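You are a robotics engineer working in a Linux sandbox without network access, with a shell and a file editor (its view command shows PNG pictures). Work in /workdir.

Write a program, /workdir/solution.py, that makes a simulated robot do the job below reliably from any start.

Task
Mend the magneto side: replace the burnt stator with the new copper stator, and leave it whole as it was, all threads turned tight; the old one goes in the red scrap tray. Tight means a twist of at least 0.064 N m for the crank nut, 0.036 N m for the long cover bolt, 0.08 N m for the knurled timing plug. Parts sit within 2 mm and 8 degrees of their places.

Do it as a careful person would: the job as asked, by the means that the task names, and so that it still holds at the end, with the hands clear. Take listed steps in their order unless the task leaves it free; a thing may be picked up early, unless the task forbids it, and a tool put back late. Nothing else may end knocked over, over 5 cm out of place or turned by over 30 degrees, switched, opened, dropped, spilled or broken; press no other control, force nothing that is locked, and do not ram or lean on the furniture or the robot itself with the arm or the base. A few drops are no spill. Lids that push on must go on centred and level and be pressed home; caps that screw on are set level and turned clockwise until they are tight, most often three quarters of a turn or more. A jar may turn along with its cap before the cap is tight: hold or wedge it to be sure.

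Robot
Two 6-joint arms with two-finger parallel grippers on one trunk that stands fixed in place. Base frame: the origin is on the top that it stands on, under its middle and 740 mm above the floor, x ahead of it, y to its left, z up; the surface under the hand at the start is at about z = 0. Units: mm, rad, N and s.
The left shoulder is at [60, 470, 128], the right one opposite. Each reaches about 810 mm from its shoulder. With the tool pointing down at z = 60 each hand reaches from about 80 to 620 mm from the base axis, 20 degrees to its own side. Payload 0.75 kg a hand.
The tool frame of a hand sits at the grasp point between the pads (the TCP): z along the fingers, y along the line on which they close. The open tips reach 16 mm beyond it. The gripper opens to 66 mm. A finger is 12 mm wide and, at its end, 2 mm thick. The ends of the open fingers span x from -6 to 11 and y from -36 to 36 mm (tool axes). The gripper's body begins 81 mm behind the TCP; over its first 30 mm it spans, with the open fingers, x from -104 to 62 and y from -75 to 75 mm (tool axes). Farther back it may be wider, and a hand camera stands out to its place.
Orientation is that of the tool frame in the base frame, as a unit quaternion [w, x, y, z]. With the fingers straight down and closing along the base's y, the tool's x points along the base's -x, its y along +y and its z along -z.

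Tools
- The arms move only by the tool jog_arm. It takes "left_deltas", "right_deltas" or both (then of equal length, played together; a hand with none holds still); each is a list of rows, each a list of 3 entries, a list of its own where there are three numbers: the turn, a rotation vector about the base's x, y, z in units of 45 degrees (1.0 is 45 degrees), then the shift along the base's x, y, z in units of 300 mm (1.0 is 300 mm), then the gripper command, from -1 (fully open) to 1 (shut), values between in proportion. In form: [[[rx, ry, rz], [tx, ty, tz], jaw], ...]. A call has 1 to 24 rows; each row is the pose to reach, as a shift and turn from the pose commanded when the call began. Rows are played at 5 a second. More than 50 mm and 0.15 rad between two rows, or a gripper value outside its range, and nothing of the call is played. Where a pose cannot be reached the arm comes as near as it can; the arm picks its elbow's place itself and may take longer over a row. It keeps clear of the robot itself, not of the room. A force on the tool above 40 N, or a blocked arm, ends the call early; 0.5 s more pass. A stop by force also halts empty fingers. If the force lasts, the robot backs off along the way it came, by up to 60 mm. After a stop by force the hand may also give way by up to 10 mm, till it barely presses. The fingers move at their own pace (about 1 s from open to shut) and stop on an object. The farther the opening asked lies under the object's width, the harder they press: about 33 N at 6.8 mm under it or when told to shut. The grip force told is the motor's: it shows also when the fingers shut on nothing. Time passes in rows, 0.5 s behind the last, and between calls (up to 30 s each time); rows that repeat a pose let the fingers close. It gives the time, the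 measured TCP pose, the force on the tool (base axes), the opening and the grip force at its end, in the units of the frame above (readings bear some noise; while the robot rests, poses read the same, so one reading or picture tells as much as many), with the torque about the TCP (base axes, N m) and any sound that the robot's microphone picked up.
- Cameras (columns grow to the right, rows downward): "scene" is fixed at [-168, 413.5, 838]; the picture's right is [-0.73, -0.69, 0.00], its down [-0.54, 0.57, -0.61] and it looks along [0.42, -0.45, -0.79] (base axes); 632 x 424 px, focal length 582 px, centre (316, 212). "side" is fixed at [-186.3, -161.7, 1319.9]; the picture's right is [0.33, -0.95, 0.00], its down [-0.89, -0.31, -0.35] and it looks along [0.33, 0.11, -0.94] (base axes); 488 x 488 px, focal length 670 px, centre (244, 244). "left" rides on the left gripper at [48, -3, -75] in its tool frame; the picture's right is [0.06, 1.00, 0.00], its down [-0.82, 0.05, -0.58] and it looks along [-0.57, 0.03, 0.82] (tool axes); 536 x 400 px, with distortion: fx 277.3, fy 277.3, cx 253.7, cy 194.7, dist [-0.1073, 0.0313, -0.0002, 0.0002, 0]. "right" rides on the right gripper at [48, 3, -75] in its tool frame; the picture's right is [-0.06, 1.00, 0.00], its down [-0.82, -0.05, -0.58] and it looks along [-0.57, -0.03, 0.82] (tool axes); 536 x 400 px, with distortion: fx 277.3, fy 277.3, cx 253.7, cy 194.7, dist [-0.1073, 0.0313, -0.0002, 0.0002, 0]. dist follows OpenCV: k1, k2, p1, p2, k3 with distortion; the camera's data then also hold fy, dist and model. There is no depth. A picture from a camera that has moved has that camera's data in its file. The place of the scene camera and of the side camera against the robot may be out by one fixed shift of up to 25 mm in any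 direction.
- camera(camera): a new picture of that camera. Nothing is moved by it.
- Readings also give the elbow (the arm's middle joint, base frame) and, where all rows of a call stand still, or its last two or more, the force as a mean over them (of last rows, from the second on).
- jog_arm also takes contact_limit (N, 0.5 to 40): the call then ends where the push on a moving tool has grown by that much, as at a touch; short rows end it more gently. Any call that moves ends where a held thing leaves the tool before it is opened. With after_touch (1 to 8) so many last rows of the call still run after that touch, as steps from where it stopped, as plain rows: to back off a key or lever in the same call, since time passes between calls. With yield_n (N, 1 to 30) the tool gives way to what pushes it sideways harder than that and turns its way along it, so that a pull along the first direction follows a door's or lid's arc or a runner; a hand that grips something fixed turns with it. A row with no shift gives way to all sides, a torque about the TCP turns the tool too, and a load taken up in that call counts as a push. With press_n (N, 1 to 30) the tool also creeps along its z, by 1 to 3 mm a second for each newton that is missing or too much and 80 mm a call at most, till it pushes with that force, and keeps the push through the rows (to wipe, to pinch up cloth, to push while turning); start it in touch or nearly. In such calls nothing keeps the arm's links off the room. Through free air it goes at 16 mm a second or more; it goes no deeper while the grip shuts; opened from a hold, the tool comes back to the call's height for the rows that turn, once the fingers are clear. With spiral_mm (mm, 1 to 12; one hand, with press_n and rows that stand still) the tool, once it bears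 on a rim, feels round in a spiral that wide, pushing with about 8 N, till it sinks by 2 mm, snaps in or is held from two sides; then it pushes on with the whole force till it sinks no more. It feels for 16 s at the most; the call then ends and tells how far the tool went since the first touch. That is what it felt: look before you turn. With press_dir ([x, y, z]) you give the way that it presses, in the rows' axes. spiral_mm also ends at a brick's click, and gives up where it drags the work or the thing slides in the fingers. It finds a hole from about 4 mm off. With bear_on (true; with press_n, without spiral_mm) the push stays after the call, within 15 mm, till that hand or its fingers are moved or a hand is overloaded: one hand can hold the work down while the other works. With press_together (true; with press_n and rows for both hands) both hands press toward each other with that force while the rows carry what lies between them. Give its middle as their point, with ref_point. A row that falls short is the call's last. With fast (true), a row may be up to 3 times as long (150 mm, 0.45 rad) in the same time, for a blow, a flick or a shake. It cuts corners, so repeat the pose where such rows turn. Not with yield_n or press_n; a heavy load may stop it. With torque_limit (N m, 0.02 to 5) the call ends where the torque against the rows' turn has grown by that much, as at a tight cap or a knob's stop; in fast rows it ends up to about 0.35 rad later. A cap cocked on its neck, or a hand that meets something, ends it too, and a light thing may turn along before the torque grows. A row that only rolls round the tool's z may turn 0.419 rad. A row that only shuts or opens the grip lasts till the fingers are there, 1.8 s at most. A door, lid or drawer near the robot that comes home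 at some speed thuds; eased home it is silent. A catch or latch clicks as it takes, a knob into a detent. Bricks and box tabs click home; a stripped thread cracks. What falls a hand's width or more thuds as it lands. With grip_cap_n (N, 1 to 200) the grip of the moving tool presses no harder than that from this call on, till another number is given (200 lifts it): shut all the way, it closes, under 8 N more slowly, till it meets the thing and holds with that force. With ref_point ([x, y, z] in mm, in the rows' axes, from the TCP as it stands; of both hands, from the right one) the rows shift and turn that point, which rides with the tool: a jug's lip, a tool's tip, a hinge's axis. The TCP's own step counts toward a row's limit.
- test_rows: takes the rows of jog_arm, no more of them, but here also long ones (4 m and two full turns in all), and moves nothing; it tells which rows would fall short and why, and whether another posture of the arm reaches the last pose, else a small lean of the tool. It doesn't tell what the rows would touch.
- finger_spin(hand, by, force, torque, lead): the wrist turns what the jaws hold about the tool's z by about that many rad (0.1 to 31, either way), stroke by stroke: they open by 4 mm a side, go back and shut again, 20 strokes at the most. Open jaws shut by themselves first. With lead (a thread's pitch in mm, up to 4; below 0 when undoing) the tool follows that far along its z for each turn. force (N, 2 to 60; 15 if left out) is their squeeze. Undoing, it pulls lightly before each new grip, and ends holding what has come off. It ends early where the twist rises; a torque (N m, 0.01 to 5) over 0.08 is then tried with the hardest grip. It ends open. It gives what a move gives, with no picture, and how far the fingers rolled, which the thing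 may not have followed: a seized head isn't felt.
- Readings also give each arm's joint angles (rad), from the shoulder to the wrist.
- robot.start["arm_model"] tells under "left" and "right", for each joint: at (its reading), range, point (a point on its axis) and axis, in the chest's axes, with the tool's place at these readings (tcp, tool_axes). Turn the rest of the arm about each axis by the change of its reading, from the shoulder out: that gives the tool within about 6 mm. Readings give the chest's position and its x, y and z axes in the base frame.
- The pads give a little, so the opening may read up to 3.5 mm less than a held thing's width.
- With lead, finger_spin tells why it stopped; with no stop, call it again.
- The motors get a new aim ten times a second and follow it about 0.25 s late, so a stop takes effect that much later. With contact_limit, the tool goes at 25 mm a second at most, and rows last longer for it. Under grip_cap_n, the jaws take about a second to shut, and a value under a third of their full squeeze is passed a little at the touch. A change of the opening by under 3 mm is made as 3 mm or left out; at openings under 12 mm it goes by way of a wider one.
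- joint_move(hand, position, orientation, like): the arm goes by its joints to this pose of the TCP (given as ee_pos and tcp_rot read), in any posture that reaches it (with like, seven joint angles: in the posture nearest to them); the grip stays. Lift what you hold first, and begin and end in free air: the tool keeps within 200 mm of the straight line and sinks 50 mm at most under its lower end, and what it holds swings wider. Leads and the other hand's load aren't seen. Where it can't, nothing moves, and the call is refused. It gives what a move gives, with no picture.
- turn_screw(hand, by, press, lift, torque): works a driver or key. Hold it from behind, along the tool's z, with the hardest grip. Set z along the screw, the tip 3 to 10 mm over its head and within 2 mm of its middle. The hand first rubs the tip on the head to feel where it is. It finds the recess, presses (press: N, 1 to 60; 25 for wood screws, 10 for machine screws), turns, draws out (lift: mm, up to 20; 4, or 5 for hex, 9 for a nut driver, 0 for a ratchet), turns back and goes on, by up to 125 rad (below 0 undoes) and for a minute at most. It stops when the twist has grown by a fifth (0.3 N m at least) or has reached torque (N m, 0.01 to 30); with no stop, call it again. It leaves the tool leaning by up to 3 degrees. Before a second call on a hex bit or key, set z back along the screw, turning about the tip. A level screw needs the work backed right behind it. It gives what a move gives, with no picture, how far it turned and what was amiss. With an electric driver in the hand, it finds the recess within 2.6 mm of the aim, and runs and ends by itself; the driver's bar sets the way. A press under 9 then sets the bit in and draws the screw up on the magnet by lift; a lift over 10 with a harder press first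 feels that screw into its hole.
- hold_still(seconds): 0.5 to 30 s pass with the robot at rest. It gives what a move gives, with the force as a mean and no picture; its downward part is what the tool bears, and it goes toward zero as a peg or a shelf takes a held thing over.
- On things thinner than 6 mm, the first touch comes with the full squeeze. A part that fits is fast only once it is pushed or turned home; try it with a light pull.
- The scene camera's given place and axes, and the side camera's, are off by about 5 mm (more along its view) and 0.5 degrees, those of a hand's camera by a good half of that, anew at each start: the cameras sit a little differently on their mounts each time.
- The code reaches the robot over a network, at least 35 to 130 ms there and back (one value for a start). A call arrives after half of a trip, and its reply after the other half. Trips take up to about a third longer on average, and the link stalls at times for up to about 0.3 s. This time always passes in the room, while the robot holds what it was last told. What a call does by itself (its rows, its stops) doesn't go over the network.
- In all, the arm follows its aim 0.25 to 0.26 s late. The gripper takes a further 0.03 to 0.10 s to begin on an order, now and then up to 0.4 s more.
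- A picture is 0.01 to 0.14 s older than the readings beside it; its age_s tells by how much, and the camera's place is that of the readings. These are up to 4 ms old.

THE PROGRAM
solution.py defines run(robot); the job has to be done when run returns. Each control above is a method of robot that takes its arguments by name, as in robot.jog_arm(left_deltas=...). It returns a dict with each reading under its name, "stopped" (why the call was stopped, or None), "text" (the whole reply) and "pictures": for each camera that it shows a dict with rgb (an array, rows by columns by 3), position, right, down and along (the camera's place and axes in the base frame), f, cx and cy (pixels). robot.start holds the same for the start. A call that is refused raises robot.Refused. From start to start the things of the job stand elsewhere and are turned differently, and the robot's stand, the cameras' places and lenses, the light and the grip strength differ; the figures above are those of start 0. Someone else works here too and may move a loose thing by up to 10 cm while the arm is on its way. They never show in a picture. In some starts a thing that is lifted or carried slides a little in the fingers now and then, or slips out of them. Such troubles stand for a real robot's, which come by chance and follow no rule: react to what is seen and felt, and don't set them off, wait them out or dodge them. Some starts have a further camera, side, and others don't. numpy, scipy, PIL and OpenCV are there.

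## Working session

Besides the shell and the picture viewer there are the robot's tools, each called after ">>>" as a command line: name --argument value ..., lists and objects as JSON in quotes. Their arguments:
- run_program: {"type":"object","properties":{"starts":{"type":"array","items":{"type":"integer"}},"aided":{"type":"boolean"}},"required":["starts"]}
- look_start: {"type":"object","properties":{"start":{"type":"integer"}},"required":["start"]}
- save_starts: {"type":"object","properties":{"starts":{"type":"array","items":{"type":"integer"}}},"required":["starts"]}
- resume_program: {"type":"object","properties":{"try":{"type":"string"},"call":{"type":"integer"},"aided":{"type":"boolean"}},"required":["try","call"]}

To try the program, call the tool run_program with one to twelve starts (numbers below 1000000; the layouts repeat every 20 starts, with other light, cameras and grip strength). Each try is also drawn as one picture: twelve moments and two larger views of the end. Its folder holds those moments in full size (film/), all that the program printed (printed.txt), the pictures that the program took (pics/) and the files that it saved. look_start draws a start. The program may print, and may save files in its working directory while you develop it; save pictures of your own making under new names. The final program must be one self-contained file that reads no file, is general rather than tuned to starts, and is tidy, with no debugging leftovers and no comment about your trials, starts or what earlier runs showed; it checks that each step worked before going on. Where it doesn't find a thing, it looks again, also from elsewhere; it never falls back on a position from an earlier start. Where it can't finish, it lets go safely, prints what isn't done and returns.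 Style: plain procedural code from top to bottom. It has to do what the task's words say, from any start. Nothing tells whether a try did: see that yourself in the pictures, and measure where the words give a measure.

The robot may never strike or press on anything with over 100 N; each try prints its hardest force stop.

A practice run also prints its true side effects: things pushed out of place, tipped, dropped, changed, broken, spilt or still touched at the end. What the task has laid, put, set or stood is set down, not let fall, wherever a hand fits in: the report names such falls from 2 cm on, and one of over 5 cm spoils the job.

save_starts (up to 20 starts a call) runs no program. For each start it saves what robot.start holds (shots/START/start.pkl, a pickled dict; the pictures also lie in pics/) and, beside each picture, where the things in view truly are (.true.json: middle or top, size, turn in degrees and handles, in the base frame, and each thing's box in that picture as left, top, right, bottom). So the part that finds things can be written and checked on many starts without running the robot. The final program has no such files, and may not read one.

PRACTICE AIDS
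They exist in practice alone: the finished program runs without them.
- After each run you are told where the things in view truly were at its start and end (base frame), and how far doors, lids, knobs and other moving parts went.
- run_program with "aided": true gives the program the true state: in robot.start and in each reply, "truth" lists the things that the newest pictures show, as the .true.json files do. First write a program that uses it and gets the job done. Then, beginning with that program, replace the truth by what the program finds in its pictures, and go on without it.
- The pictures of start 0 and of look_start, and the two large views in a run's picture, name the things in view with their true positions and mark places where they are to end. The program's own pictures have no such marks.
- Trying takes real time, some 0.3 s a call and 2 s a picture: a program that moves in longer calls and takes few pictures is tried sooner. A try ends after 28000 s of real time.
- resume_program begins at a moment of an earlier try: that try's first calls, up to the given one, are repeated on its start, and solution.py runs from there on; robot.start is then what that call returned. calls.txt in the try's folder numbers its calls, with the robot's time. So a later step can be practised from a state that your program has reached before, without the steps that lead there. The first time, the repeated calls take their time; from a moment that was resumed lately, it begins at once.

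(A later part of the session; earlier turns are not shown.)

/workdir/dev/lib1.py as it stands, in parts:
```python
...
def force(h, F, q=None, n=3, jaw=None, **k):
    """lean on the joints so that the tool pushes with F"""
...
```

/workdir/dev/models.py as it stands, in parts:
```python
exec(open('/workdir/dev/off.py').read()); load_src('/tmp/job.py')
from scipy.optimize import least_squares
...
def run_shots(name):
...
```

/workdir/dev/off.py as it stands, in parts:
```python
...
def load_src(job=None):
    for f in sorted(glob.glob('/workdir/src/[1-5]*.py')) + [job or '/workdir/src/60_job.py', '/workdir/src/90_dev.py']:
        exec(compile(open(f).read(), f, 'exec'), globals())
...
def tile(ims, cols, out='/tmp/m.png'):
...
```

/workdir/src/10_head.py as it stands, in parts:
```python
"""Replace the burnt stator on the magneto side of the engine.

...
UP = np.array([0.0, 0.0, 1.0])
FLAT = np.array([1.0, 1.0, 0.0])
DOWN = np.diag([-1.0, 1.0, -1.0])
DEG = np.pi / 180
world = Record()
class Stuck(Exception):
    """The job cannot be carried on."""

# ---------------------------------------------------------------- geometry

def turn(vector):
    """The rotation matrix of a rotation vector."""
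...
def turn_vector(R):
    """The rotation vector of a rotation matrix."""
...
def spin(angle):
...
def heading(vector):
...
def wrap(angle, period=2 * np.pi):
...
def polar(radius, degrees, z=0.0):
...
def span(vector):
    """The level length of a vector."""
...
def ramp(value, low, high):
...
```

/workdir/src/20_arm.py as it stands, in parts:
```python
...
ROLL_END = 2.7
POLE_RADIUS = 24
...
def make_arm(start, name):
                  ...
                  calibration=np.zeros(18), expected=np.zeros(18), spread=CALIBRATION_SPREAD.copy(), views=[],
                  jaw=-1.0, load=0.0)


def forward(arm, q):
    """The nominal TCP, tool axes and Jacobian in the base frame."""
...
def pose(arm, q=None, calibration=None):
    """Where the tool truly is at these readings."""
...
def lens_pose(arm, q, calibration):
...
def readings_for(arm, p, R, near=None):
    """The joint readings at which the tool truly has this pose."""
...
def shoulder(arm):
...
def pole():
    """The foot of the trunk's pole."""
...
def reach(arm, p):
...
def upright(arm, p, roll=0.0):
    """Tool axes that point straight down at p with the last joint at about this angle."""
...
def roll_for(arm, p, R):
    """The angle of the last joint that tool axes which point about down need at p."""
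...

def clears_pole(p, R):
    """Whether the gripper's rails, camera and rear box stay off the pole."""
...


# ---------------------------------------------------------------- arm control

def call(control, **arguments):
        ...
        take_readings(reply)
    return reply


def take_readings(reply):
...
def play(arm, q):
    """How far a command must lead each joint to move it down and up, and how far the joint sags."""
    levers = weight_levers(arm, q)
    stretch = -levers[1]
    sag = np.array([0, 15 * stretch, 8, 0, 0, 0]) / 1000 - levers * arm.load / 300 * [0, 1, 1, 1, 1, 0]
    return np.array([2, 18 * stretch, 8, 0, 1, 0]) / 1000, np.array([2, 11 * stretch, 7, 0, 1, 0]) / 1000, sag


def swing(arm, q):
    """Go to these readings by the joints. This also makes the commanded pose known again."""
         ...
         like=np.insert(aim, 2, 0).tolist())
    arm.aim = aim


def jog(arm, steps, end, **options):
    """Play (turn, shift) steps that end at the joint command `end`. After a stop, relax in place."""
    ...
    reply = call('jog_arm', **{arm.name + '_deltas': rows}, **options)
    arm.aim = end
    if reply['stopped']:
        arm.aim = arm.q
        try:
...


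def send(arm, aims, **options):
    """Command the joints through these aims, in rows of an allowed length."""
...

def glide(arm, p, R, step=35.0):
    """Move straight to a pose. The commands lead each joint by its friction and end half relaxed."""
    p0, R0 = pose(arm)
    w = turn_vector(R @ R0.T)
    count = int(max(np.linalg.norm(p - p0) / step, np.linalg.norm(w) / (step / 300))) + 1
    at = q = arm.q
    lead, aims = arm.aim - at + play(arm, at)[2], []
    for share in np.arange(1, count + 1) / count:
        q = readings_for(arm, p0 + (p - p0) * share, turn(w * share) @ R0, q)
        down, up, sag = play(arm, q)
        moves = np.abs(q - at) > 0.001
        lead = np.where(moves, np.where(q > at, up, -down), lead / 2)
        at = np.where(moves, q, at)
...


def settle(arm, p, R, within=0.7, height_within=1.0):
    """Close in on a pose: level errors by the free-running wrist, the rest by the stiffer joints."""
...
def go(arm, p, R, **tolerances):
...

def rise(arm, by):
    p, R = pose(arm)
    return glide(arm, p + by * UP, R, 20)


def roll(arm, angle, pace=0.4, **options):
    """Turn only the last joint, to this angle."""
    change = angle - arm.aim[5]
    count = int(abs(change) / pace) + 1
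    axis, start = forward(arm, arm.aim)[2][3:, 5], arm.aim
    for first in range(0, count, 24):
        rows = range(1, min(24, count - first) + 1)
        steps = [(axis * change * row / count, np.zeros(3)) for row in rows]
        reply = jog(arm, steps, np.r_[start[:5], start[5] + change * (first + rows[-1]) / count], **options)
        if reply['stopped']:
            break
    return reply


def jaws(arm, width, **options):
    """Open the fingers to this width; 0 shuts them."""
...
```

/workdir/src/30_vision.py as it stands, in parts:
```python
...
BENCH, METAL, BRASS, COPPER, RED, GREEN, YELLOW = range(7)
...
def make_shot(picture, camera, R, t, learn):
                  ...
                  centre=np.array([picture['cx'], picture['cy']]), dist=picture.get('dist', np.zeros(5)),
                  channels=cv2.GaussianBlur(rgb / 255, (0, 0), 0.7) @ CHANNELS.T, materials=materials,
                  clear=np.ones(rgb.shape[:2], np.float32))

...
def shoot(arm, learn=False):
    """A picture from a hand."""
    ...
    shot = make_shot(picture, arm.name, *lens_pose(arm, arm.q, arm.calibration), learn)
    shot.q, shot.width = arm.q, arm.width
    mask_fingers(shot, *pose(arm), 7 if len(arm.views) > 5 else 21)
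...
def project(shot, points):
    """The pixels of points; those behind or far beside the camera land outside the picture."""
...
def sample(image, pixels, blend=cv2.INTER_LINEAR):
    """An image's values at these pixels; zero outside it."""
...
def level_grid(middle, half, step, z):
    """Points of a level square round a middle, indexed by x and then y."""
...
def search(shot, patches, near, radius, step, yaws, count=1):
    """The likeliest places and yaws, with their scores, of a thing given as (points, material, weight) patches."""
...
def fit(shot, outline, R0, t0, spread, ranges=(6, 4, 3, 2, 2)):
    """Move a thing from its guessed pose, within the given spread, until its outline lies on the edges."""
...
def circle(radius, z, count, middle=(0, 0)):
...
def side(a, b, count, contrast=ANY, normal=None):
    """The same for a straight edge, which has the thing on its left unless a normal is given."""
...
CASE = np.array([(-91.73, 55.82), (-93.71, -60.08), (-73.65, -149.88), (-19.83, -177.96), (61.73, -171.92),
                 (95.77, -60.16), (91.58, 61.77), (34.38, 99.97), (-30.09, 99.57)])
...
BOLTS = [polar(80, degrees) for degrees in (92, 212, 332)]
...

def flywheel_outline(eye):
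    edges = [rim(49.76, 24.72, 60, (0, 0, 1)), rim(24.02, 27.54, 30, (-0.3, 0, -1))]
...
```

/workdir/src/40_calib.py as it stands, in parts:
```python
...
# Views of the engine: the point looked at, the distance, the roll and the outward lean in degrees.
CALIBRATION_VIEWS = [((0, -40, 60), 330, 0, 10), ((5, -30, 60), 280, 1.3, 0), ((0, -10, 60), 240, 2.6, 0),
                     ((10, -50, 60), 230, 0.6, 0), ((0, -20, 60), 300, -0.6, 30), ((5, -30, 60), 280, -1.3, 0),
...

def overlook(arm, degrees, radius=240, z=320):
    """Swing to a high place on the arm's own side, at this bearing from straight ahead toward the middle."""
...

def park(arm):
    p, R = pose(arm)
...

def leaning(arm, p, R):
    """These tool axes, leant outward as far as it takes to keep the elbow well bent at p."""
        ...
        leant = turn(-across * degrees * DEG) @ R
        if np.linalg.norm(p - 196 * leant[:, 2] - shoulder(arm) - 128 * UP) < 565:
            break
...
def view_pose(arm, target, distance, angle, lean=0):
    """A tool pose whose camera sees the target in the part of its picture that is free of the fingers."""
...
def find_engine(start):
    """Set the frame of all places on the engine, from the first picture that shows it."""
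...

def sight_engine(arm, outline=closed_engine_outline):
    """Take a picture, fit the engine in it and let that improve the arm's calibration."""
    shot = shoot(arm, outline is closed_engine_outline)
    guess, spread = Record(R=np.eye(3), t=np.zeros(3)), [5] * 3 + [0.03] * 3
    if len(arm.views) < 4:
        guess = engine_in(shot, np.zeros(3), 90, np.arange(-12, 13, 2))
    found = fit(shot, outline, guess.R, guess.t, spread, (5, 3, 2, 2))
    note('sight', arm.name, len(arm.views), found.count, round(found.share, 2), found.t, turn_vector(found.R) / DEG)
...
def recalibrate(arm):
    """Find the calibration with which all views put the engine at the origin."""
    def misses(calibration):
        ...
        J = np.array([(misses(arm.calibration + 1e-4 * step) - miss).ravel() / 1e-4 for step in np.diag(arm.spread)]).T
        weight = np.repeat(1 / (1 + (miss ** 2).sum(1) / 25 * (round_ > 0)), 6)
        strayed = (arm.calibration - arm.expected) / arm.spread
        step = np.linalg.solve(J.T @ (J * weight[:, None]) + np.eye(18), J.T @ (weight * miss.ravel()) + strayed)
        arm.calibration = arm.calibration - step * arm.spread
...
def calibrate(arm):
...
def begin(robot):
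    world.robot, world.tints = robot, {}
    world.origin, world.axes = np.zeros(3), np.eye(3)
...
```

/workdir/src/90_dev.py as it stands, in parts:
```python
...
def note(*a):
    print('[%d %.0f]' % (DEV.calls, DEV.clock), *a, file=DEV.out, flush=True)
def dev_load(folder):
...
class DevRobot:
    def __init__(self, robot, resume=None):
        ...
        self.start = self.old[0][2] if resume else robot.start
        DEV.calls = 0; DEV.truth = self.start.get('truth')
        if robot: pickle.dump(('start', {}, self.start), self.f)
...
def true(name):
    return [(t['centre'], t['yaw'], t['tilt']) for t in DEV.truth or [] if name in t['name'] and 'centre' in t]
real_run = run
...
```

View /tmp/m.png

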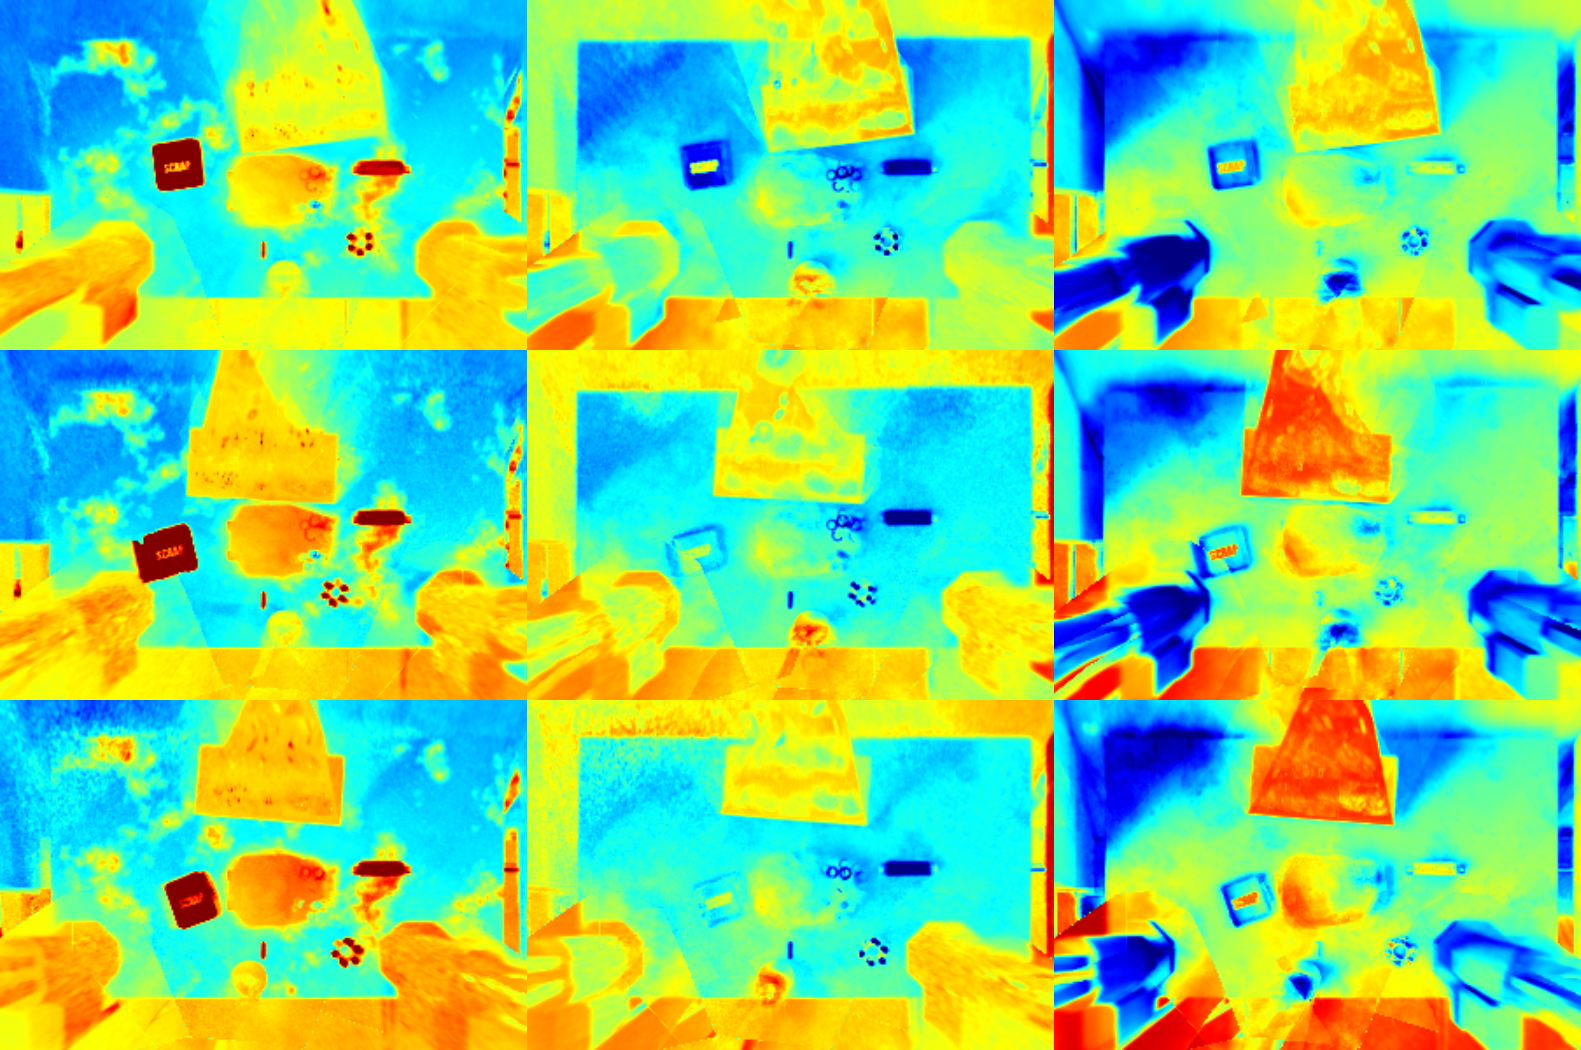

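```bash
cd /workdir; python - <<'E'
s=open('src/30_vision.py').read()
s=s.replace("materials=materials,\n                  clear=","materials=materials,\n                  tint=np.dstack([red, blue]).astype(np.float32), clear=")
open('src/30_vision.py','w').write(s)

s=open('src/10_head.py').read()
s=s.replace('''

# ---------------------------------------------------------------- geometry''','''

class Lost(Exception):
    """A part is no longer where it was thought to be, and has to be picked up anew."""


# ---------------------------------------------------------------- geometry''')
open('src/10_head.py','w').write(s)

s=open('src/20_arm.py').read()
s=s.replace("jaw=-1.0, load=0.0)","jaw=-1.0, load=0.0, held=None, parked=False)")
a=s.index("def clears_pole"); b=s.index("# ---------------------------------------------------------------- arm control")
s=s[:a]+'''def stretch(arm, p, R):
    """The distance from the shoulder to the wrist, which is about 604 mm with the elbow straight."""
    return np.linalg.norm(p - 196 * R[:, 2] - shoulder(arm) - 128 * UP)


def body_corners(p, R):
    """The outermost points of the gripper's rails, camera and rear box."""
    rows = ((-104, 22), (-70, 22), (-32, 76), (32, 76), (64, 20))
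    return np.array([[x, y, -110] for x, half in rows for y in (-half, 0, half)]) @ R.T + p


def clears_pole(p, R):
    return span((body_corners(p, R) - pole()).T).min() > POLE_RADIUS + 14


'''+s[b:]
s=s.replace('''    stretch = -levers[1]
    sag = np.array([0, 15 * stretch, 8, 0, 0, 0]) / 1000 - levers * arm.load / 300 * [0, 1, 1, 1, 1, 0]
    return np.array([2, 18 * stretch, 8, 0, 1, 0]) / 1000, np.array([2, 11 * stretch, 7, 0, 1, 0]) / 1000, sag''','''    out = -levers[1]
    sag = np.array([0, 15 * out, 8, 0, 0, 0]) / 1000 - levers * arm.load / 300 * [0, 1, 1, 1, 1, 0]
    return np.array([2, 18 * out, 8, 0, 1, 0]) / 1000, np.array([2, 11 * out, 7, 0, 1, 0]) / 1000, sag''')
s=s.replace('''            pass
    return reply
''','''            pass
    if arm.held and arm.width < arm.held.widths[0] - 1.5:
        raise Lost(f'the {arm.held.name} left the fingers')
    return reply
''')
s=s.replace('''    arm.aim = aim


def jog''','''    arm.aim, arm.parked = aim, False


def jog''')
s=s.replace('''    arm.aim = end
    if reply''','''    arm.aim, arm.parked = end, False
    if reply''')
a=s.index("def glide"); b=s.index("        down, up, sag = play(arm, q)\n        moves = np.abs(q - at)")
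s=s[:a]+'''def glide(arm, p, R, step=35.0):
    """Move straight to a pose. The commands lead each joint by its friction and end half relaxed."""
    p0, R0 = pose(arm)
    tilt, rolled = np.cross(R0[:, 2], R[:, 2]), readings_for(arm, p, R)[5] - arm.q[5]
    tilt /= np.sinc(np.arccos(min(R0[:, 2] @ R[:, 2], 1)) / np.pi)
    count = int(max(np.linalg.norm(p - p0), 300 * np.linalg.norm(tilt), 300 * abs(rolled)) / step) + 1
    at = q = arm.q
    lead, aims = arm.aim - at + play(arm, at)[2], []
    for share in np.arange(1, count + 1) / count:
        q = readings_for(arm, p0 + (p - p0) * share, turn(tilt * share) @ R0, q)
        q[5] = arm.q[5] + rolled * share
'''+s[b:]
s=s.replace('''def rise(arm, by):
    p, R = pose(arm)
    return glide(arm, p + by * UP, R, 20)
''','''def rise(arm, by):
    p, R = pose(arm)
    return glide(arm, p + by * UP, R, 20)


def lower(arm, p, R, depth):
    """Step down until something bears the tool, at most this far below p. Gives the height above p."""
    for z in np.arange(pose(arm)[0][2] - 4, p[2] - depth - 4, -4):
        if glide(arm, p * FLAT + z * UP, R)['stopped'] or pose(arm)[0][2] > z + 4:
            break
    return pose(arm)[0][2] - p[2]


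def press(arm, q, newtons):
    """Lean on the joints from these readings, so that the tool pushes down with about this force."""
    aim = q - play(arm, q)[2] - forward(arm, q)[2][2] * newtons / 150e3
    return send(arm, [arm.aim + (aim - arm.aim) * share for share in (0.3, 0.6, 1, 1, 1)])
''')
open('src/20_arm.py','w').write(s)

s=open('src/40_calib.py').read()
a=s.index("CALIBRATION_VIEWS = "); b=s.index("def overlook")
s=s[:a]+'''CALIBRATION_VIEWS = [((0, -40, 60), 330, 0, 10), ((0, -20, 60), 300, -0.6, 30), ((5, -30, 60), 280, -1.3, 0),
                     ((5, -30, 60), 280, 1.3, 0), ((10, -50, 60), 230, 0.6, 0), ((0, -10, 60), 240, 2.6, 0),
                     ((0, -10, 60), 240, -2.6, 0)]


'''+s[b:]
a=s.index("def park"); b=s.index("def leaning")
s=s[:a]+s[b:]
s=s.replace("if np.linalg.norm(p - 196 * leant[:, 2] - shoulder(arm) - 128 * UP) < 565:","if stretch(arm, p, leant) < 570:")
s=s.replace('''def sight_engine(arm, outline=closed_engine_outline):
    """Take a picture, fit the engine in it and let that improve the arm's calibration."""
    shot = shoot(arm, outline is closed_engine_outline)
''','''def sight_engine(arm):
    """Take a picture, fit the engine in it and let that improve the arm's calibration. None if it does not fit."""
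    shot = shoot(arm, len(arm.views) < 6)
''')
s=s.replace("found = fit(shot, outline, guess.R, guess.t, spread, (5, 3, 2, 2))","found = fit(shot, world.outline, guess.R, guess.t, spread, (5, 3, 2, 2))")
s=s.replace("if len(arm.views) < 4:","if len(arm.views) < 4:")
s=s.replace('''        weight = np.repeat(1 / (1 + (miss ** 2).sum(1) / 25 * (round_ > 0)), 6)
''','''        weight = np.repeat(1 / (1 + (miss ** 2).sum(1) / 25 * (round_ > 0)), 6)
        weight[-6:] *= max(1, len(miss) / 3)
''')
s=s.replace('"""Find the calibration with which all views put the engine at the origin."""','"""Find the calibration with which all views, and above all the newest, put the engine at the origin."""')
s=s.replace("world.robot, world.tints = robot, {}","world.robot, world.tints, world.outline = robot, {}, closed_engine_outline")
open('src/40_calib.py','w').write(s)
E
cat > src/45_bench.py <<'E'
# ---------------------------------------------------------------- the bench, and ways across it

CELL, CELLS = 5, 150
GRID = level_grid(np.zeros(2), CELLS, CELL, 0)


def distance_from(mask):
    return cv2.distanceTransform((~mask).astype(np.uint8), cv2.DIST_L2, 5) * CELL


def around(middle):
    """The distance of each cell of the map from a place."""
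    return span((GRID - middle).T).T


def map_bench(shots):
    """Map how far each place lies from any thing (room) and from tall things (headroom)."""
    tint, weight = 0, 1e-9
    for shot in shots:
        shot.R, shot.t = lens_pose(shot.arm, shot.q, shot.arm.calibration)
        pixels = project(shot, GRID)
        share = sample(shot.clear, pixels) * (shot.t[2] / np.linalg.norm(GRID - shot.t, axis=2)) ** 10
        tint, weight = tint + sample(shot.tint, pixels) * share[..., None], weight + share
    red, blue = cv2.GaussianBlur(tint / weight[..., None], (0, 0), 1).transpose(2, 0, 1)
    grey = (blue + 0.25 * red > 0.06) | (weight < 1e-3)
    engine = cv2.fillPoly(np.zeros(red.shape, np.uint8), [np.int32(CASE[:, ::-1] / CELL + CELLS + 0.5)], 1) > 0
    bases = np.any([around(shoulder(arm)) < 110 for arm in world.arms], 0)
    ahead = (GRID - pole()) @ world.axes[0] > 40
    large = distance_from(~(grey & ahead & (distance_from(engine) > 20))) > 45
    tall = (distance_from(large) < 46) | bases | (around(pole()) < POLE_RADIUS)
    world.stains, world.headroom = cv2.GaussianBlur(red, (0, 0), 4), distance_from(tall)
    world.room = distance_from(grey | (red - 0.5 * blue > 0.24) | (distance_from(engine) < 10) | tall)


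def headroom(points):
    return sample(world.headroom, points[..., 1::-1] / CELL + CELLS)


def choose_spots(arm, parts):
    """Give each part a place on the bench with room for it, for the fingers and for the gripper's body."""
    margin = np.minimum(world.headroom - 115, 480 - around(shoulder(arm)))
    for i, part in enumerate(parts):
        fits = np.minimum(margin, world.room - max(part.radius + 10, 50))
        for other in parts[:i]:
            fits = np.minimum(fits, around(other.spot) - other.radius - max(part.radius + 25, 30 + 0.6 * other.top))
        merit = np.minimum(fits, 25) - 0.02 * around(np.zeros(3)) - 40 * np.maximum(world.stains, 0)
        best = np.unravel_index(merit.argmax(), merit.shape)
        note('spot', part.name, GRID[best], fits[best])
        if fits[best] < -10:
            raise Stuck(f'there is no room on the bench for the {part.name}')
        part.spot = GRID[best]


def detour(arm, start, end):
    """The places to pass between two places so as to keep away from tall things: none or one."""
    def cost(*places):
        legs = [(np.linspace(a, b, 20), span(b - a)) for a, b in zip(places, places[1:])]
        return sum(length * np.mean(1 + (np.maximum(135 - headroom(leg), 0) / 15) ** 2) for leg, length in legs)

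    limit = max(reach(arm, start), reach(arm, end))
    ways = [[via] for via in level_grid((start + end) / 2, 4, 40, end[2]).reshape(-1, 3) if 200 < reach(arm, via) < limit]
    return min([[]] + ways, key=lambda way: cost(start, *way, end) + 60 * len(way))


def travel(arm, p, R):
    """Rise above all low things, cross over to a pose and come down to it."""
    for other in world.arms:
        if other is not arm:
            park(other)
    here, axes = pose(arm)
    if span(p - here) > 12:
        z = 128 + arm.held.grip.p[2] if arm.held else 180
        if here[2] < z - 10:
            glide(arm, here * FLAT + z * UP, leaning(arm, here * FLAT + z * UP, axes), 25)
        above = p * FLAT + max(z, p[2]) * UP
        rolled = readings_for(arm, p, R)[5]
        for via in detour(arm, pose(arm)[0], above):
            glide(arm, via, leaning(arm, via, upright(arm, via, rolled)))
        if above[2] > p[2] + 10:
            glide(arm, above, leaning(arm, above, R))
    glide(arm, p, R)


def park(arm):
    if not arm.parked:
        others = [other for other in world.arms if other is not arm]
        flags = [other.parked for other in others]
        p = shoulder(arm) + polar(240, 0, 320) @ world.axes
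        here, axes = pose(arm)
        if here[2] < 170:
            glide(arm, here * FLAT + 180 * UP, leaning(arm, here * FLAT + 180 * UP, axes), 25)
        for via in detour(arm, pose(arm)[0], p) + [p]:
            glide(arm, via, leaning(arm, via, upright(arm, via)), 45)
        arm.parked = True


def look_at(arm, target, distance, angle=0.0):
    """A picture of a place from above, or None if tall things leave no room for the hand there."""
    for more in (0, 0.8, -0.8, 1.6, -1.6, 2.4, -2.4):
        p, R = view_pose(arm, target, distance, np.clip(angle + more, -ROLL_END, ROLL_END))
        fits = headroom(body_corners(p, R)).min() > 10 or p[2] > 300 and clears_pole(p, R)
        if fits and reach(arm, p) > 150 and stretch(arm, p, R) < 590:
            travel(arm, p, R)
            return shoot(arm)
    return None
E
python - <<'E'
s=open('/workdir/src/45_bench.py').read()
s=s.replace('''        others = [other for other in world.arms if other is not arm]
        flags = [other.parked for other in others]
''','')
open('/workdir/src/45_bench.py','w').write(s)
s=open('/workdir/src/30_vision.py').read()
s=s.replace("shot.q, shot.width = arm.q, arm.width","shot.arm, shot.q, shot.width = arm, arm.q, arm.width")
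open('/workdir/src/30_vision.py','w').write(s)
E
cat > src/50_parts.py <<'E'
# ---------------------------------------------------------------- the parts

def grips(contact, pad, headings, leans=(0,)):
    """Tool poses in a part's frame that put a point of the pads on a point of the part."""
    axes = [spin((degrees - 90) * DEG) @ DOWN @ turn([0, lean * DEG, 0]) for degrees in headings for lean in leans]
    return [Record(R=R, p=np.array(contact) - R @ pad) for R in axes]


def spokes(radii, z, headings):
    return np.array([polar(radius, degrees, z) for radius in radii for degrees in headings])


def make_part(name, seat, radius, top, load, outline, patches, all_grips, opening, widths, yaws=(0,)):
    """A part's frame has its origin under its middle, and is not turned when the part is mounted."""
    return Record(name=name, seat=seat * UP, radius=radius, top=top, load=load, outline=outline, patches=patches,
                  grips=all_grips, opening=opening, widths=widths, yaws=np.array(yaws) * DEG,
                  R=np.eye(3), t=seat * UP, mounted=True, grip=None)


def make_parts():
    any_way, sixths, poles = range(0, 360, 15), range(30, 360, 60), range(30, 360, 60)
    stator_grips = [grip for lug in (60, 180, 300)
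                    for grip in grips(polar(2.7, lug, 9), (3, 0, 11.5), (lug, lug + 180), (-10, -5, 0, 5, 10))]
    iron = [(circle(8, 0, 6), BENCH, 1), (spokes((19, 37), 12, poles), BENCH, -2), (circle(48, 6, 12), BENCH, 1),
            (spokes((34,), 6, (0, 120, 240)), BENCH, 1)]
    copper = [(spokes((27, 32), 13, (30, 150, 210, 270, 330)), COPPER, 6), (spokes((27, 32), 13, (90,)), COPPER, -1)]
    parts = Record(
        cover=make_part('cover', 60, 90, 79, 4, cover_outline,
                        [(circle(58, 55, 24), METAL, 1), (circle(82, 53, 24), METAL, -1)],
                        grips(74 * UP, (0, 0, 10), any_way), 46, (26, 31.5)),
        nut=make_part('nut', 97, 11, 11, 0, nut_outline,
                      [(circle(7.3, 11, 12), BENCH, -1), (circle(17, 6, 16), BENCH, 1)],
                      grips(7 * UP, (0, 0, 11.5), sixths), 32, (15, 19.5), (-20, 0, 20)),
        washer=make_part('washer', 94, 13, 3, 0, washer_outline,
                         [(circle(9, 2, 12), BENCH, -1), (circle(17, 1, 16), BENCH, 1)],
                         grips(1.5 * UP, (0, 0, 15), any_way), 36, (20.5, 25)),
        flywheel=make_part('flywheel', 56, 50, 38, 3, flywheel_outline,
                           [(circle(40, 25, 24), BRASS, 2), (circle(14, 30, 8), BRASS, -1), (circle(62, 20, 24), BRASS, -1)],
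                           grips(33 * UP, (3, 0, 12), sixths), 44, (26.5, 31), range(0, 360, 10)),
        burnt=make_part('burnt stator', 58.5, 40, 15, 1, stator_outline, iron, stator_grips, 66, (53, 60), (0, 60)),
        copper=make_part('copper stator', 58.5, 40, 15, 1, stator_outline, iron + copper, stator_grips, 66, (53, 60)))
    parts.copper.mounted = False
    return parts


RIB_POINTS = np.array([[[way * x, y * np.sqrt(59 ** 2 - x ** 2), 56.5] for y in np.linspace(-1, 1, 41)]
                       for way in (-1, 1) for x in np.r_[31:40:0.25, 45:54:0.25]])


def along_ribs(shot, R, t, within, step):
    """The cover's axes, turned by up to so many degrees until they run along the ribs on its top."""
    def sharpness(axes):
        a, b = (project(shot, (RIB_POINTS + [x, 0, 0]) @ axes.T + t) for x in (-0.25, 0.25))
        slope = sample(shot.channels[..., 0], b) - sample(shot.channels[..., 0], a)
        return (np.mean(np.clip(slope, -0.03, 0.03) * (sample(shot.clear, a) > 0.99), 1) ** 2).sum()

    return max((R @ spin(degrees * DEG) for degrees in np.arange(-within, within, step)), key=sharpness)


def fit_part(shot, part, R, t, spread, ranges=(6, 4, 3, 2, 2)):
    """The part's pose near a guess, or None if the picture does not bear it out."""
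    found = fit(shot, part.outline, R, t, spread, ranges)
    if part.name == 'cover':
        found.R = along_ribs(shot, turn(np.cross(R[:, 2], found.R[:, 2])) @ R, found.t, 4, 0.1)
    found.whole = found.count / len(part.outline((shot.t - t) @ R)[0])
    found.good = found.share > 0.68 and found.whole > 0.35
    return found


def spot_part(shot, part, near, radius):
    """The part lying level somewhere in a picture, or None."""
    spread = [5, 5, 1, 1e-3, 1e-3, 0.15]
    yaws = np.arange(0, 360, 6) * DEG if 'stator' in part.name else [heading(part.R[:, 0])]
    for guess in search(shot, part.patches, near, radius, 2 if part.radius < 45 else 3, yaws, 3):
        if guess.score < 0.25:
            break
        if part.name == 'cover':
            middle = fit(shot, cover_outline, guess.R, guess.t, spread).t
            guess.R, guess.t = along_ribs(shot, guess.R, middle, 90, 1), middle
        found = max((fit_part(shot, part, spin(yaw) @ guess.R, guess.t, spread) for yaw in part.yaws),
                    key=lambda found: found.count)
        note(' guess', part.name, round(guess.score, 2), found.t, round(heading(found.R[:, 0]) / DEG, 1), round(found.share, 2), round(found.whole, 2))
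        if found.good and found.whole > 0.6:
            return found
    return None


def find(arm, part):
    """Find a loose part: first where it was, then from higher up and from places round about."""
    jaws(arm, 66)
    distance = 270 if part.radius > 20 else 240
    views = [(part.t, distance, 0), (part.t, distance + 90, 1.5)]
    views += [(part.t + offset, distance + 30, 0) for offset in np.vstack([circle(95, 0, 5), circle(200, 0, 9)])]
    for target, distance, angle in views:
        shot = look_at(arm, target, distance, angle)
        found = shot and spot_part(shot, part, target, 200)
        if found:
            part.R, part.t = spin(heading(found.R[:, 0])), found.t * FLAT + part.t[2] * UP
            note('found', part.name, part.t, round(heading(part.R[:, 0]) / DEG, 1), true(part.name))
            return
    raise Stuck(f'the {part.name} was not found')


# ---------------------------------------------------------------- picking up and setting down

def tool_at(grip, R, t, height=0.0):
    """The tool pose that goes with this grip when the part has this pose, raised by a height."""
    return t + R @ grip.p + height * UP, R @ grip.R


def choose_grip(arm, part, places):
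    """The grip that suits the wrist's range, the arm's reach and the surroundings best at all these places."""
    def cost(grip):
        total = 20 * (1 + grip.R[2, 2])
        for p, R in (tool_at(grip, *place) for place in places):
            rolled = abs(roll_for(arm, p, R))
            total += 0.05 * rolled ** 2 + 20 * ramp(rolled, 2.6, 3.0) + ramp(stretch(arm, p + 50 * UP, R), 555, 605) * 6
            total += 2 * ramp(headroom(body_corners(p, R)).min(), 30, -10) + 10 * (not clears_pole(p, R))
        return total

    return min(part.grips, key=cost)


def shut_on(arm, part, grip):
    """Shut the fingers. Whether the opening then shows that they hold the part."""
    jaws(arm, 0, grip_cap_n=200)
    note('shut', part.name, arm.width, pose(arm)[0], true(part.name))
    if not part.widths[0] < arm.width < part.widths[1]:
        return False
    arm.held, arm.load, part.grip = part, part.load, grip
    return True


def release(arm, width):
    """Take the load off the arm and open the fingers. The part's place is kept for the next look."""
    part, arm.held, arm.load = arm.held, None, 0.0
    if part:
        p, R = pose(arm)
        axes = R @ part.grip.R.T
        part.R, part.t = spin(heading(axes[:, 0])), p - axes @ part.grip.p
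        swing(arm, arm.q)
    jaws(arm, width)


def grip_mounted(arm, part, goal):
    """Grip a part in its place on the engine. A wrong opening tells whether the fingers were too high or low."""
    grip = choose_grip(arm, part, [(part.R, part.t), goal])
    height = 0.0
    jaws(arm, 66)
    for attempt in range(5):
        if attempt % 2 == 0:
            travel(arm, *tool_at(grip, part.R, part.t, 45))
            sight_engine(arm)
        jaws(arm, part.opening)
        go(arm, *tool_at(grip, part.R, part.t, 15), within=1.0, height_within=2.0)
        go(arm, *tool_at(grip, part.R, part.t, height), height_within=0.6)
        if shut_on(arm, part, grip):
            return
        height += 0.9 if arm.width > part.widths[1] else -0.9
        jaws(arm, part.opening)
    rise(arm, 40)
    part.mounted = False


def grip_loose(arm, part, goal):
    """Find a loose part and grip it, looking again on the way down in case it has been moved."""
    find(arm, part)
    grip = choose_grip(arm, part, [(part.R, part.t), goal])
    travel(arm, *tool_at(grip, part.R, part.t, 50))
    for height in (50, 15):
        found = fit_part(shoot(arm), part, part.R, part.t, [3, 3, 0.5, 1e-3, 1e-3, 0.05], (8, 5, 3, 2, 2))
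        note(' again', found.t - part.t, round(heading(found.R[:, 0]) / DEG, 1), round(found.share, 2), round(found.whole, 2))
        if not found.good:
            return
        part.R, part.t = spin(heading(found.R[:, 0])), found.t * FLAT + part.t[2] * UP
        if height > 15:
            jaws(arm, part.opening)
            go(arm, *tool_at(grip, part.R, part.t, 15), within=1.0, height_within=2.0)
    go(arm, *tool_at(grip, part.R, part.t), height_within=0.6)
    if not shut_on(arm, part, grip):
        part.t = part.t - 0.5 * UP * (arm.width < part.widths[0])
        jaws(arm, part.opening)
        rise(arm, 40)


def check_hold(arm, supported):
    """Measure in a picture how the part sits in the fingers. Gives how far its rim has moved since the last time."""
    part, (p, R), shot = arm.held, pose(arm), shoot(arm)
    shot.R, shot.t = R.T @ shot.R, (shot.t - p) @ R
    axes, middle = part.grip.R.T, -part.grip.p @ part.grip.R
    tilt = 1e-3 if supported or part.radius < 20 else 0.04
    spread = [2, 1.5, 0.2 if supported else 1.5, tilt / 4, tilt, 1e-3 if part.name in ('cover', 'washer') else 0.04]
    found = fit_part(shot, part, axes, middle, spread, (8, 6, 4, 3, 2, 2))
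    change = np.linalg.norm(found.t - middle) + part.radius * np.linalg.norm(turn_vector(found.R @ axes.T))
    note(' hold', part.name, found.t - middle, turn_vector(found.R @ axes.T) / DEG, round(found.share, 2), round(found.whole, 2), true(part.name))
    if found.share < 0.55:
        return np.inf
    part.grip = Record(R=found.R.T, p=-found.t @ found.R)
    return change


def lift_off(arm):
    """Draw the held part straight up until it is clear of the crank."""
    part, (p, R) = arm.held, pose(arm)
    clear = 116 + part.grip.p[2] + 10 * (part.name == 'cover')
    for z in (p[2] + 12, p[2] + 30, clear, clear):
        if pose(arm)[0][2] < clear - 3:
            glide(arm, p * FLAT + min(z, clear) * UP, R, 12)
    note('lifted', part.name, pose(arm)[0], true(part.name))
    if pose(arm)[0][2] < clear - 8:
        raise Stuck(f'the {part.name} does not come off')
    part.mounted = False


def set_down(arm, place):
    part = arm.held
    travel(arm, *tool_at(part.grip, np.eye(3), place, 14))
    height = lower(arm, *tool_at(part.grip, np.eye(3), place), 14)
    note('down', part.name, round(height, 1), true(part.name))
    if height > 7:
        rise(arm, 20)
        raise Stuck(f'the {part.name} meets something where it is to be set down')
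    release(arm, part.opening)
    rise(arm, 30)


def handle(arm, part, goal, deliver):
    """Pick a part up and deliver it. If it is missed or slips out, look for it and begin again."""
    for _ in range(7):
        try:
            if not arm.held and part.mounted:
                grip_mounted(arm, part, goal)
            elif not arm.held:
                grip_loose(arm, part, goal)
                if arm.held:
                    check_hold(arm, True)
            if arm.held:
                if span(part.t) < 20:
                    lift_off(arm)
                return deliver()
        except Lost as trouble:
            note('LOST', trouble, pose(arm)[0], true(part.name))
            release(arm, 66)
            if not part.mounted:
                part.t = part.t * FLAT
            rise(arm, 20)
    raise Stuck(f'the {part.name} could not be moved')


def put_aside(arm, part):
    handle(arm, part, (np.eye(3), part.spot), lambda: set_down(arm, part.spot))


def thread_on(arm, part, guided, rest, axes=np.eye(3)):
    """Lower the held part over the crank, from the height at which it is guided to that at which it rests."""
    travel(arm, *tool_at(part.grip, axes, part.seat, 118 + 10 * (part.name == 'cover') - part.seat[2]))
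    for offset in [np.zeros(3)] * 2 + list(circle(1.2, 0, 4)):
        if check_hold(arm, False) > 6:
            set_down(arm, part.spot)
            raise Lost(f'the {part.name} has slid in the fingers')
        go(arm, *tool_at(part.grip, axes, part.seat + offset, guided + 8), within=1.0, height_within=2.0)
        go(arm, *tool_at(part.grip, axes, part.seat + offset, guided), within=0.5, height_within=1.5)
        note(' over', part.name, pose(arm)[0], true(part.name))
        height = lower(arm, *tool_at(part.grip, axes, part.seat + offset, rest), 1 if part.name == 'washer' else 10)
        note(' rests', part.name, round(height, 1), pose(arm)[0], true(part.name))
        if height < 3:
            return
        glide(arm, *tool_at(part.grip, axes, part.seat, guided + 8), 12)
    raise Stuck(f'the {part.name} does not go into its place')
E
cat > src/55_threads.py <<'E'
# ---------------------------------------------------------------- threads

# For each kind: the TCP's height when it is tight, the pitch and the length of the thread, the opening
# to come with, the widths that the fingers may then show, their squeeze in N and the twist to reach in N m.
BOLT = Record(name='cover bolt', z=135, pitch=1.0, length=6.5, opening=20, widths=(8, 12), squeeze=22, twist=0.12)
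NUT = Record(name='crank nut', z=115.5, pitch=1.25, length=7.2, opening=32, widths=(15, 19.5), squeeze=30, twist=0.15)
PLUG = Record(name='timing plug', z=144, pitch=0.0, length=0.0, opening=44, widths=(26, 31.5), squeeze=200, twist=0.16)
WRIST_STIFFNESS = 10.0


def stroke_ends(arm, p):
    """The angles of the last joint at the clockwise and anticlockwise end of a stroke that clears the pole."""
    ends = []
    for way in (-arm.side, arm.side):
        angles = way * np.linspace(0, ROLL_END, 28)
        ends.append(angles[np.cumprod([clears_pole(p, upright(arm, p, angle)) for angle in angles]).sum() - 1])
    return ends


def come_over(arm, p):
    """Come above a head with open fingers and check the calibration there."""
    jaws(arm, 66)
    travel(arm, p + 45 * UP, leaning(arm, p + 45 * UP, upright(arm, p)))
    sight_engine(arm)


def take_head(arm, kind, p, angle):
    """Roll back to the start of a stroke and shut the fingers on a head."""
    for attempt in range(3):
        jaws(arm, kind.opening)
        roll(arm, angle)
        R = upright(arm, p, angle)
        if pose(arm)[0][2] > p[2] + 20:
            go(arm, p + 14 * UP, R, within=1.5, height_within=2.5)
            glide(arm, p, R)
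        settle(arm, p, R, 1.0, 1.3)
        jaws(arm, 0, grip_cap_n=kind.squeeze)
        if kind.widths[0] < arm.width < kind.widths[1]:
            return
        note('MISS', kind.name, arm.width, pose(arm)[0], p)
        p = p + (1.5 if arm.width > kind.widths[1] else -1.5) * UP
        jaws(arm, kind.opening)
        rise(arm, 40)
        roll(arm, 0)
        come_over(arm, p)
    raise Stuck(f'the fingers do not find the {kind.name}')


def leave_head(arm, kind):
    jaws(arm, kind.opening)
    rise(arm, 35)
    roll(arm, 0)


def unscrew(arm, kind, middle):
    """Undo a thread stroke by stroke until a light pull shows that it is free. Ends holding the head."""
    low = middle + kind.z * UP
    tight_end, loose_end = stroke_ends(arm, low)
    come_over(arm, low)
    undone = 0.0
    while undone < 2 * kind.length:
        take_head(arm, kind, low + min(undone, kind.length) * UP, tight_end)
        roll(arm, loose_end)
        undone += kind.pitch * abs(arm.q[5] - tight_end) / (2 * np.pi)
        if undone > kind.length + 0.5 * kind.pitch:
            z = pose(arm)[0][2]
            rise(arm, 8)
            note('pull', kind.name, round(undone, 1), round(pose(arm)[0][2] - z, 1), arm.width, true(kind.name))
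            if pose(arm)[0][2] > z + 4.5 and kind.widths[0] < arm.width:
                return
            swing(arm, arm.q)
    raise Stuck(f'the {kind.name} does not come free')


def wring(arm, kind):
    """Turn on in small steps until the wrist's lag shows the wanted twist. Whether it got there."""
    for _ in range(8):
        roll(arm, arm.aim[5] - arm.side * 0.01)
        twist = arm.side * (arm.q[5] - arm.aim[5]) * WRIST_STIFFNESS
        note(' twist', round(twist, 2), DEV.last[arm.name + '_moment'][2], arm.width)
        if twist > kind.twist:
            roll(arm, arm.q[5])
            return True
    return False


def tighten(arm, kind, middle, holding=False):
    """Do a thread up stroke by stroke until it has run in and takes the wanted twist."""
    low = middle + kind.z * UP
    tight_end, loose_end = stroke_ends(arm, low)
    if not holding:
        come_over(arm, low)
    left = kind.length
    for stroke in range(18):
        if stroke or not holding:
            take_head(arm, kind, low + max(left, 0) * UP, loose_end)
        begun = arm.q[5]
        stopped = not kind.length or roll(arm, tight_end, torque_limit=0.08)['stopped']
        left -= kind.pitch * abs(arm.q[5] - begun) / (2 * np.pi)
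        if stopped and wring(arm, kind):
            note('tight', kind.name, 'left', round(left, 1), true(kind.name))
            leave_head(arm, kind)
            if left > 2:
                raise Stuck(f'the {kind.name} jams before it has run in')
            return
    raise Stuck(f'the {kind.name} does not get tight')
E
cat > src/60_job.py <<'E'
# ---------------------------------------------------------------- the job

TRAY_BAND, TRAY_SURROUND = (np.vstack([side(*(polar(half * np.sqrt(2), degrees + more, z) for more in (0, 90)), 5)[:, :3]
                                       for degrees in range(45, 360, 90)]) for half, z in ((50, 8), (72, 20)))
TRAY_PATCHES = [(TRAY_BAND, RED, 1), (TRAY_BAND, BENCH, -1), (TRAY_SURROUND, RED, -1), (TRAY_SURROUND, BENCH, 1)]


def nearest_arm(place):
    return min(world.arms, key=lambda arm: reach(arm, place))


def spot_tray(shot, near, radius):
    return search(shot, TRAY_PATCHES, near, radius, 4, np.arange(0, 90, 5) * DEG)[0]


def survey(robot):
    """Calibrate the arms, map the bench, find the tray and the new stator and choose places for the parts."""
    begin(robot)
    find_engine(robot.start)
    for arm in world.arms:
        overlook(arm, 0)
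    shots, parts = [], world.parts
    for arm in world.arms:
        shots += calibrate(arm)
        for degrees in (70, 35, -30, 0):
            overlook(arm, degrees)
            shots.append(shoot(arm, True))
        arm.parked = True
    map_bench(shots)
    tray = max((spot_tray(shot, np.zeros(3), 500) for shot in shots[::-1]), key=lambda guess: guess.score)
    yaws = np.arange(0, 360, 10) * DEG
    copper = max((search(shot, parts.copper.patches, shot.t * FLAT, 280, 4, yaws)[0] for shot in shots),
                 key=lambda guess: guess.score)
    note('tray', tray.t, tray.score, 'copper', copper.t, copper.score, true('tray'), true('copper'))
    if tray.score < 0.4 or copper.score < 0.25:
        raise Stuck('the scrap tray or the copper stator was not found')
    world.tray, parts.copper.t, parts.copper.spot = tray.t, copper.t, copper.t
    world.room = np.minimum(world.room, np.minimum(around(copper.t) - 45, around(tray.t) - 75))
    choose_spots(nearest_arm(np.zeros(3)), [parts.cover, parts.flywheel, parts.nut, parts.washer])


def undo_bolts():
    for bolt in sorted(BOLTS, key=lambda bolt: nearest_arm(bolt).side * nearest_arm(np.zeros(3)).side):
        arm = nearest_arm(bolt)
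        unscrew(arm, BOLT, bolt)
        rise(arm, -7)
        leave_head(arm, BOLT)


def take_off_cover():
    put_aside(nearest_arm(np.zeros(3)), world.parts.cover)
    world.outline = open_engine_outline


def take_off_nut():
    arm, nut = nearest_arm(np.zeros(3)), world.parts.nut
    unscrew(arm, NUT, np.zeros(3))
    R = pose(arm)[1]
    shut_on(arm, nut, min(nut.grips, key=lambda grip: abs(roll_for(arm, nut.spot, grip.R))))
    nut.mounted = False
    put_aside(arm, nut)


def scrap_burnt_stator():
    arm, stator = nearest_arm(world.tray), world.parts.burnt

    def deliver():
        for height in (60, 32):
            travel(arm, *tool_at(stator.grip, np.eye(3), world.tray, height))
            tray = spot_tray(shoot(arm), world.tray, 130)
            note('tray', tray.t, tray.score, true('tray'))
            if tray.score > 0.2:
                world.tray = tray.t
        set_down(arm, world.tray + 4 * UP)

    handle(arm, stator, (np.eye(3), world.tray), deliver)


def fit_copper_stator():
    stator = world.parts.copper
    arm = nearest_arm(stator.t)

    def deliver():
        thread_on(arm, stator, 19, 1)
        q = arm.q
        for newtons in (8, 12, 15, 18, 21, 24):
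            reply = press(arm, q, newtons)
            note(' press', newtons, pose(arm)[0], reply[arm.name + '_force'], true('copper'))
            if 'snap' in reply['text']:
                release(arm, stator.opening)
                rise(arm, 45)
                return
        raise Stuck('the copper stator does not snap home')

    grip = choose_grip(arm, stator, [(np.eye(3), stator.seat)])
    travel(arm, *tool_at(grip, np.eye(3), stator.seat, 55))
    sight_engine(arm)
    handle(arm, stator, (np.eye(3), stator.seat), deliver)


def refit(part, guided, rest):
    arm = nearest_arm(np.zeros(3))

    def deliver():
        thread_on(arm, part, guided, rest)
        release(arm, part.opening)
        rise(arm, 45)
        note('fitted', part.name, true(part.name))

    handle(arm, part, (np.eye(3), part.seat), deliver)


def refit_nut():
    arm, nut = nearest_arm(np.zeros(3)), world.parts.nut

    def deliver():
        axes = upright(arm, np.zeros(3), stroke_ends(arm, np.zeros(3))[1]) @ nut.grip.R.T
        thread_on(arm, nut, 16, NUT.length, spin(heading(axes[:, 0])))
        arm.held = None

    handle(arm, nut, (np.eye(3), nut.seat), deliver)
    tighten(arm, NUT, np.zeros(3), True)


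def refit_cover():
    refit(world.parts.cover, 17, 0)
    world.outline = closed_engine_outline


def tighten_bolts():
    for bolt in sorted(BOLTS, key=lambda bolt: nearest_arm(bolt).side * nearest_arm(np.zeros(3)).side):
        tighten(nearest_arm(bolt), BOLT, bolt)


def run(robot):
    world.parts = parts = make_parts()
    steps = [('survey the bench', lambda: survey(robot)),
             ('undo the cover bolts', undo_bolts),
             ('take off the cover', take_off_cover),
             ('take off the crank nut', take_off_nut),
             ('take off the washer', lambda: put_aside(nearest_arm(np.zeros(3)), parts.washer)),
             ('take off the flywheel', lambda: put_aside(nearest_arm(np.zeros(3)), parts.flywheel)),
             ('put the burnt stator in the scrap tray', scrap_burnt_stator),
             ('fit the copper stator', fit_copper_stator),
             ('refit the flywheel', lambda: refit(parts.flywheel, 33, 0)),
             ('refit the washer', lambda: refit(parts.washer, 18, 13)),
             ('refit and tighten the crank nut', refit_nut),
             ('refit the cover', refit_cover),
             ('tighten the cover bolts', tighten_bolts),
             ('tighten the timing plug', lambda: tighten(nearest_arm(np.zeros(3)), PLUG, np.zeros(3)))]
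    for number, (name, step) in enumerate(steps):
        note('==', name)
        try:
            step()
        except (Stuck, Lost, robot.Refused) as trouble:
            note('STUCK', trouble)
            print(f'Stopped because {trouble}. Not done:', '; '.join(name for name, _ in steps[number:]))
            return
    for arm in world.arms:
        park(arm)
    print('The stator is replaced and the engine is whole again.')
E
python - <<'E'
s=open('/workdir/src/90_dev.py').read()
s=s.replace("""return [(t['centre'], t['yaw'], t['tilt']) for t in DEV.truth or [] if name in t['name'] and 'centre' in t]""","""if DEV.crank is None: return ''
    return ' '.join('T%s y%d t%d' % (np.round(np.array(t['centre']) - DEV.crank).astype(int).tolist(), wrap(t['yaw'] + 90, 360), t['tilt']) for t in DEV.truth or [] if name.split()[-1] in t['name'] and name.split()[0] in t['name'] and 'centre' in t and not (name == 'cover' and 'bolt' in t['name']))""")
s=s.replace("DEV.truth = self.start.get('truth')","DEV.truth = self.start.get('truth'); DEV.crank = ([np.array(t['centre']) * FLAT for t in DEV.truth or [] if 'plug' in t['name']] + [None])[0]")
s=s.replace("    print('[%d %.0f]' % (DEV.calls, DEV.clock), *a,","    print('[%d %.0f]' % (DEV.calls, DEV.clock), *[round(float(x), 2) if isinstance(x, (float, np.floating)) else x for x in a],")
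open('/workdir/src/90_dev.py','w').write(s)
E
./build.sh; cat > /tmp/w/t8.py <<'E'
exec(open('/workdir/dev/models.py').read())
ims=[]
for r in ('033_start1','033_start5','033_start12'):
    shots=run_shots(r); t0=time.time(); parts=make_parts()
    map_bench(shots)
    tray = max((spot_tray(shot, np.zeros(3), 500) for shot in shots[::-1]), key=lambda guess: guess.score)
    yaws = np.arange(0, 360, 10) * DEG
    copper = max((search(shot, parts.copper.patches, shot.t * FLAT, 280, 4, yaws)[0] for shot in shots), key=lambda guess: guess.score)
    note('tray', tray.t, tray.score, 'copper', copper.t, heading(copper.R[:,0])/DEG, copper.score, true('tray'), true('copper'))
    world.room = np.minimum(world.room, np.minimum(around(copper.t) - 45, around(tray.t) - 75))
    P=[parts.cover, parts.flywheel, parts.nut, parts.washer]
    for arm in world.arms[::-1]:
        im=np.dstack([(world.room<1)*200,(world.headroom<1)*200,np.clip(world.headroom,0,135)]).astype(np.uint8)
        try: choose_spots(arm,P)
        except Stuck as e: print(e); continue
        for p in P:
            cv2.circle(im,tuple((p.spot[1::-1]/5+150).astype(int).tolist()),p.radius//5,(255,255,255),1)
            pts=np.array([np.zeros(3)]+detour(arm,np.zeros(3),p.spot)+[p.spot]); cv2.polylines(im,[np.int32(pts[:,1::-1]/5+150)],False,(0,255,255),1)
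        ims.append(cv2.resize(im[60:260][::-1,::-1],None,fx=1.75,fy=1.75))
    print(time.time()-t0)
tile(ims,2)
E
cp /tmp/job.py dev/job_cal.py; sed -i 's/^load_src/load_src/' dev/models.py; git init -q 2>/dev/null; printf 'runs\nshots\npics\nstart0\n__pycache__\n' > .gitignore; git add -A >/dev/null 2>&1; git commit -qm a 2>&1 | tail -1; python /tmp/w/t8.py 2>&1 | tail -40
```

```text
bash: line 973: git: command not found
Traceback (most recent call last):
  File "/tmp/w/t8.py", line 6, in <module>
    tray = max((spot_tray(shot, np.zeros(3), 500) for shot in shots[::-1]), key=lambda guess: guess.score)
  File "/tmp/w/t8.py", line 6, in <genexpr>
    tray = max((spot_tray(shot, np.zeros(3), 500) for shot in shots[::-1]), key=lambda guess: guess.score)
                ^^^^^^^^^
NameError: name 'spot_tray' is not defined
```

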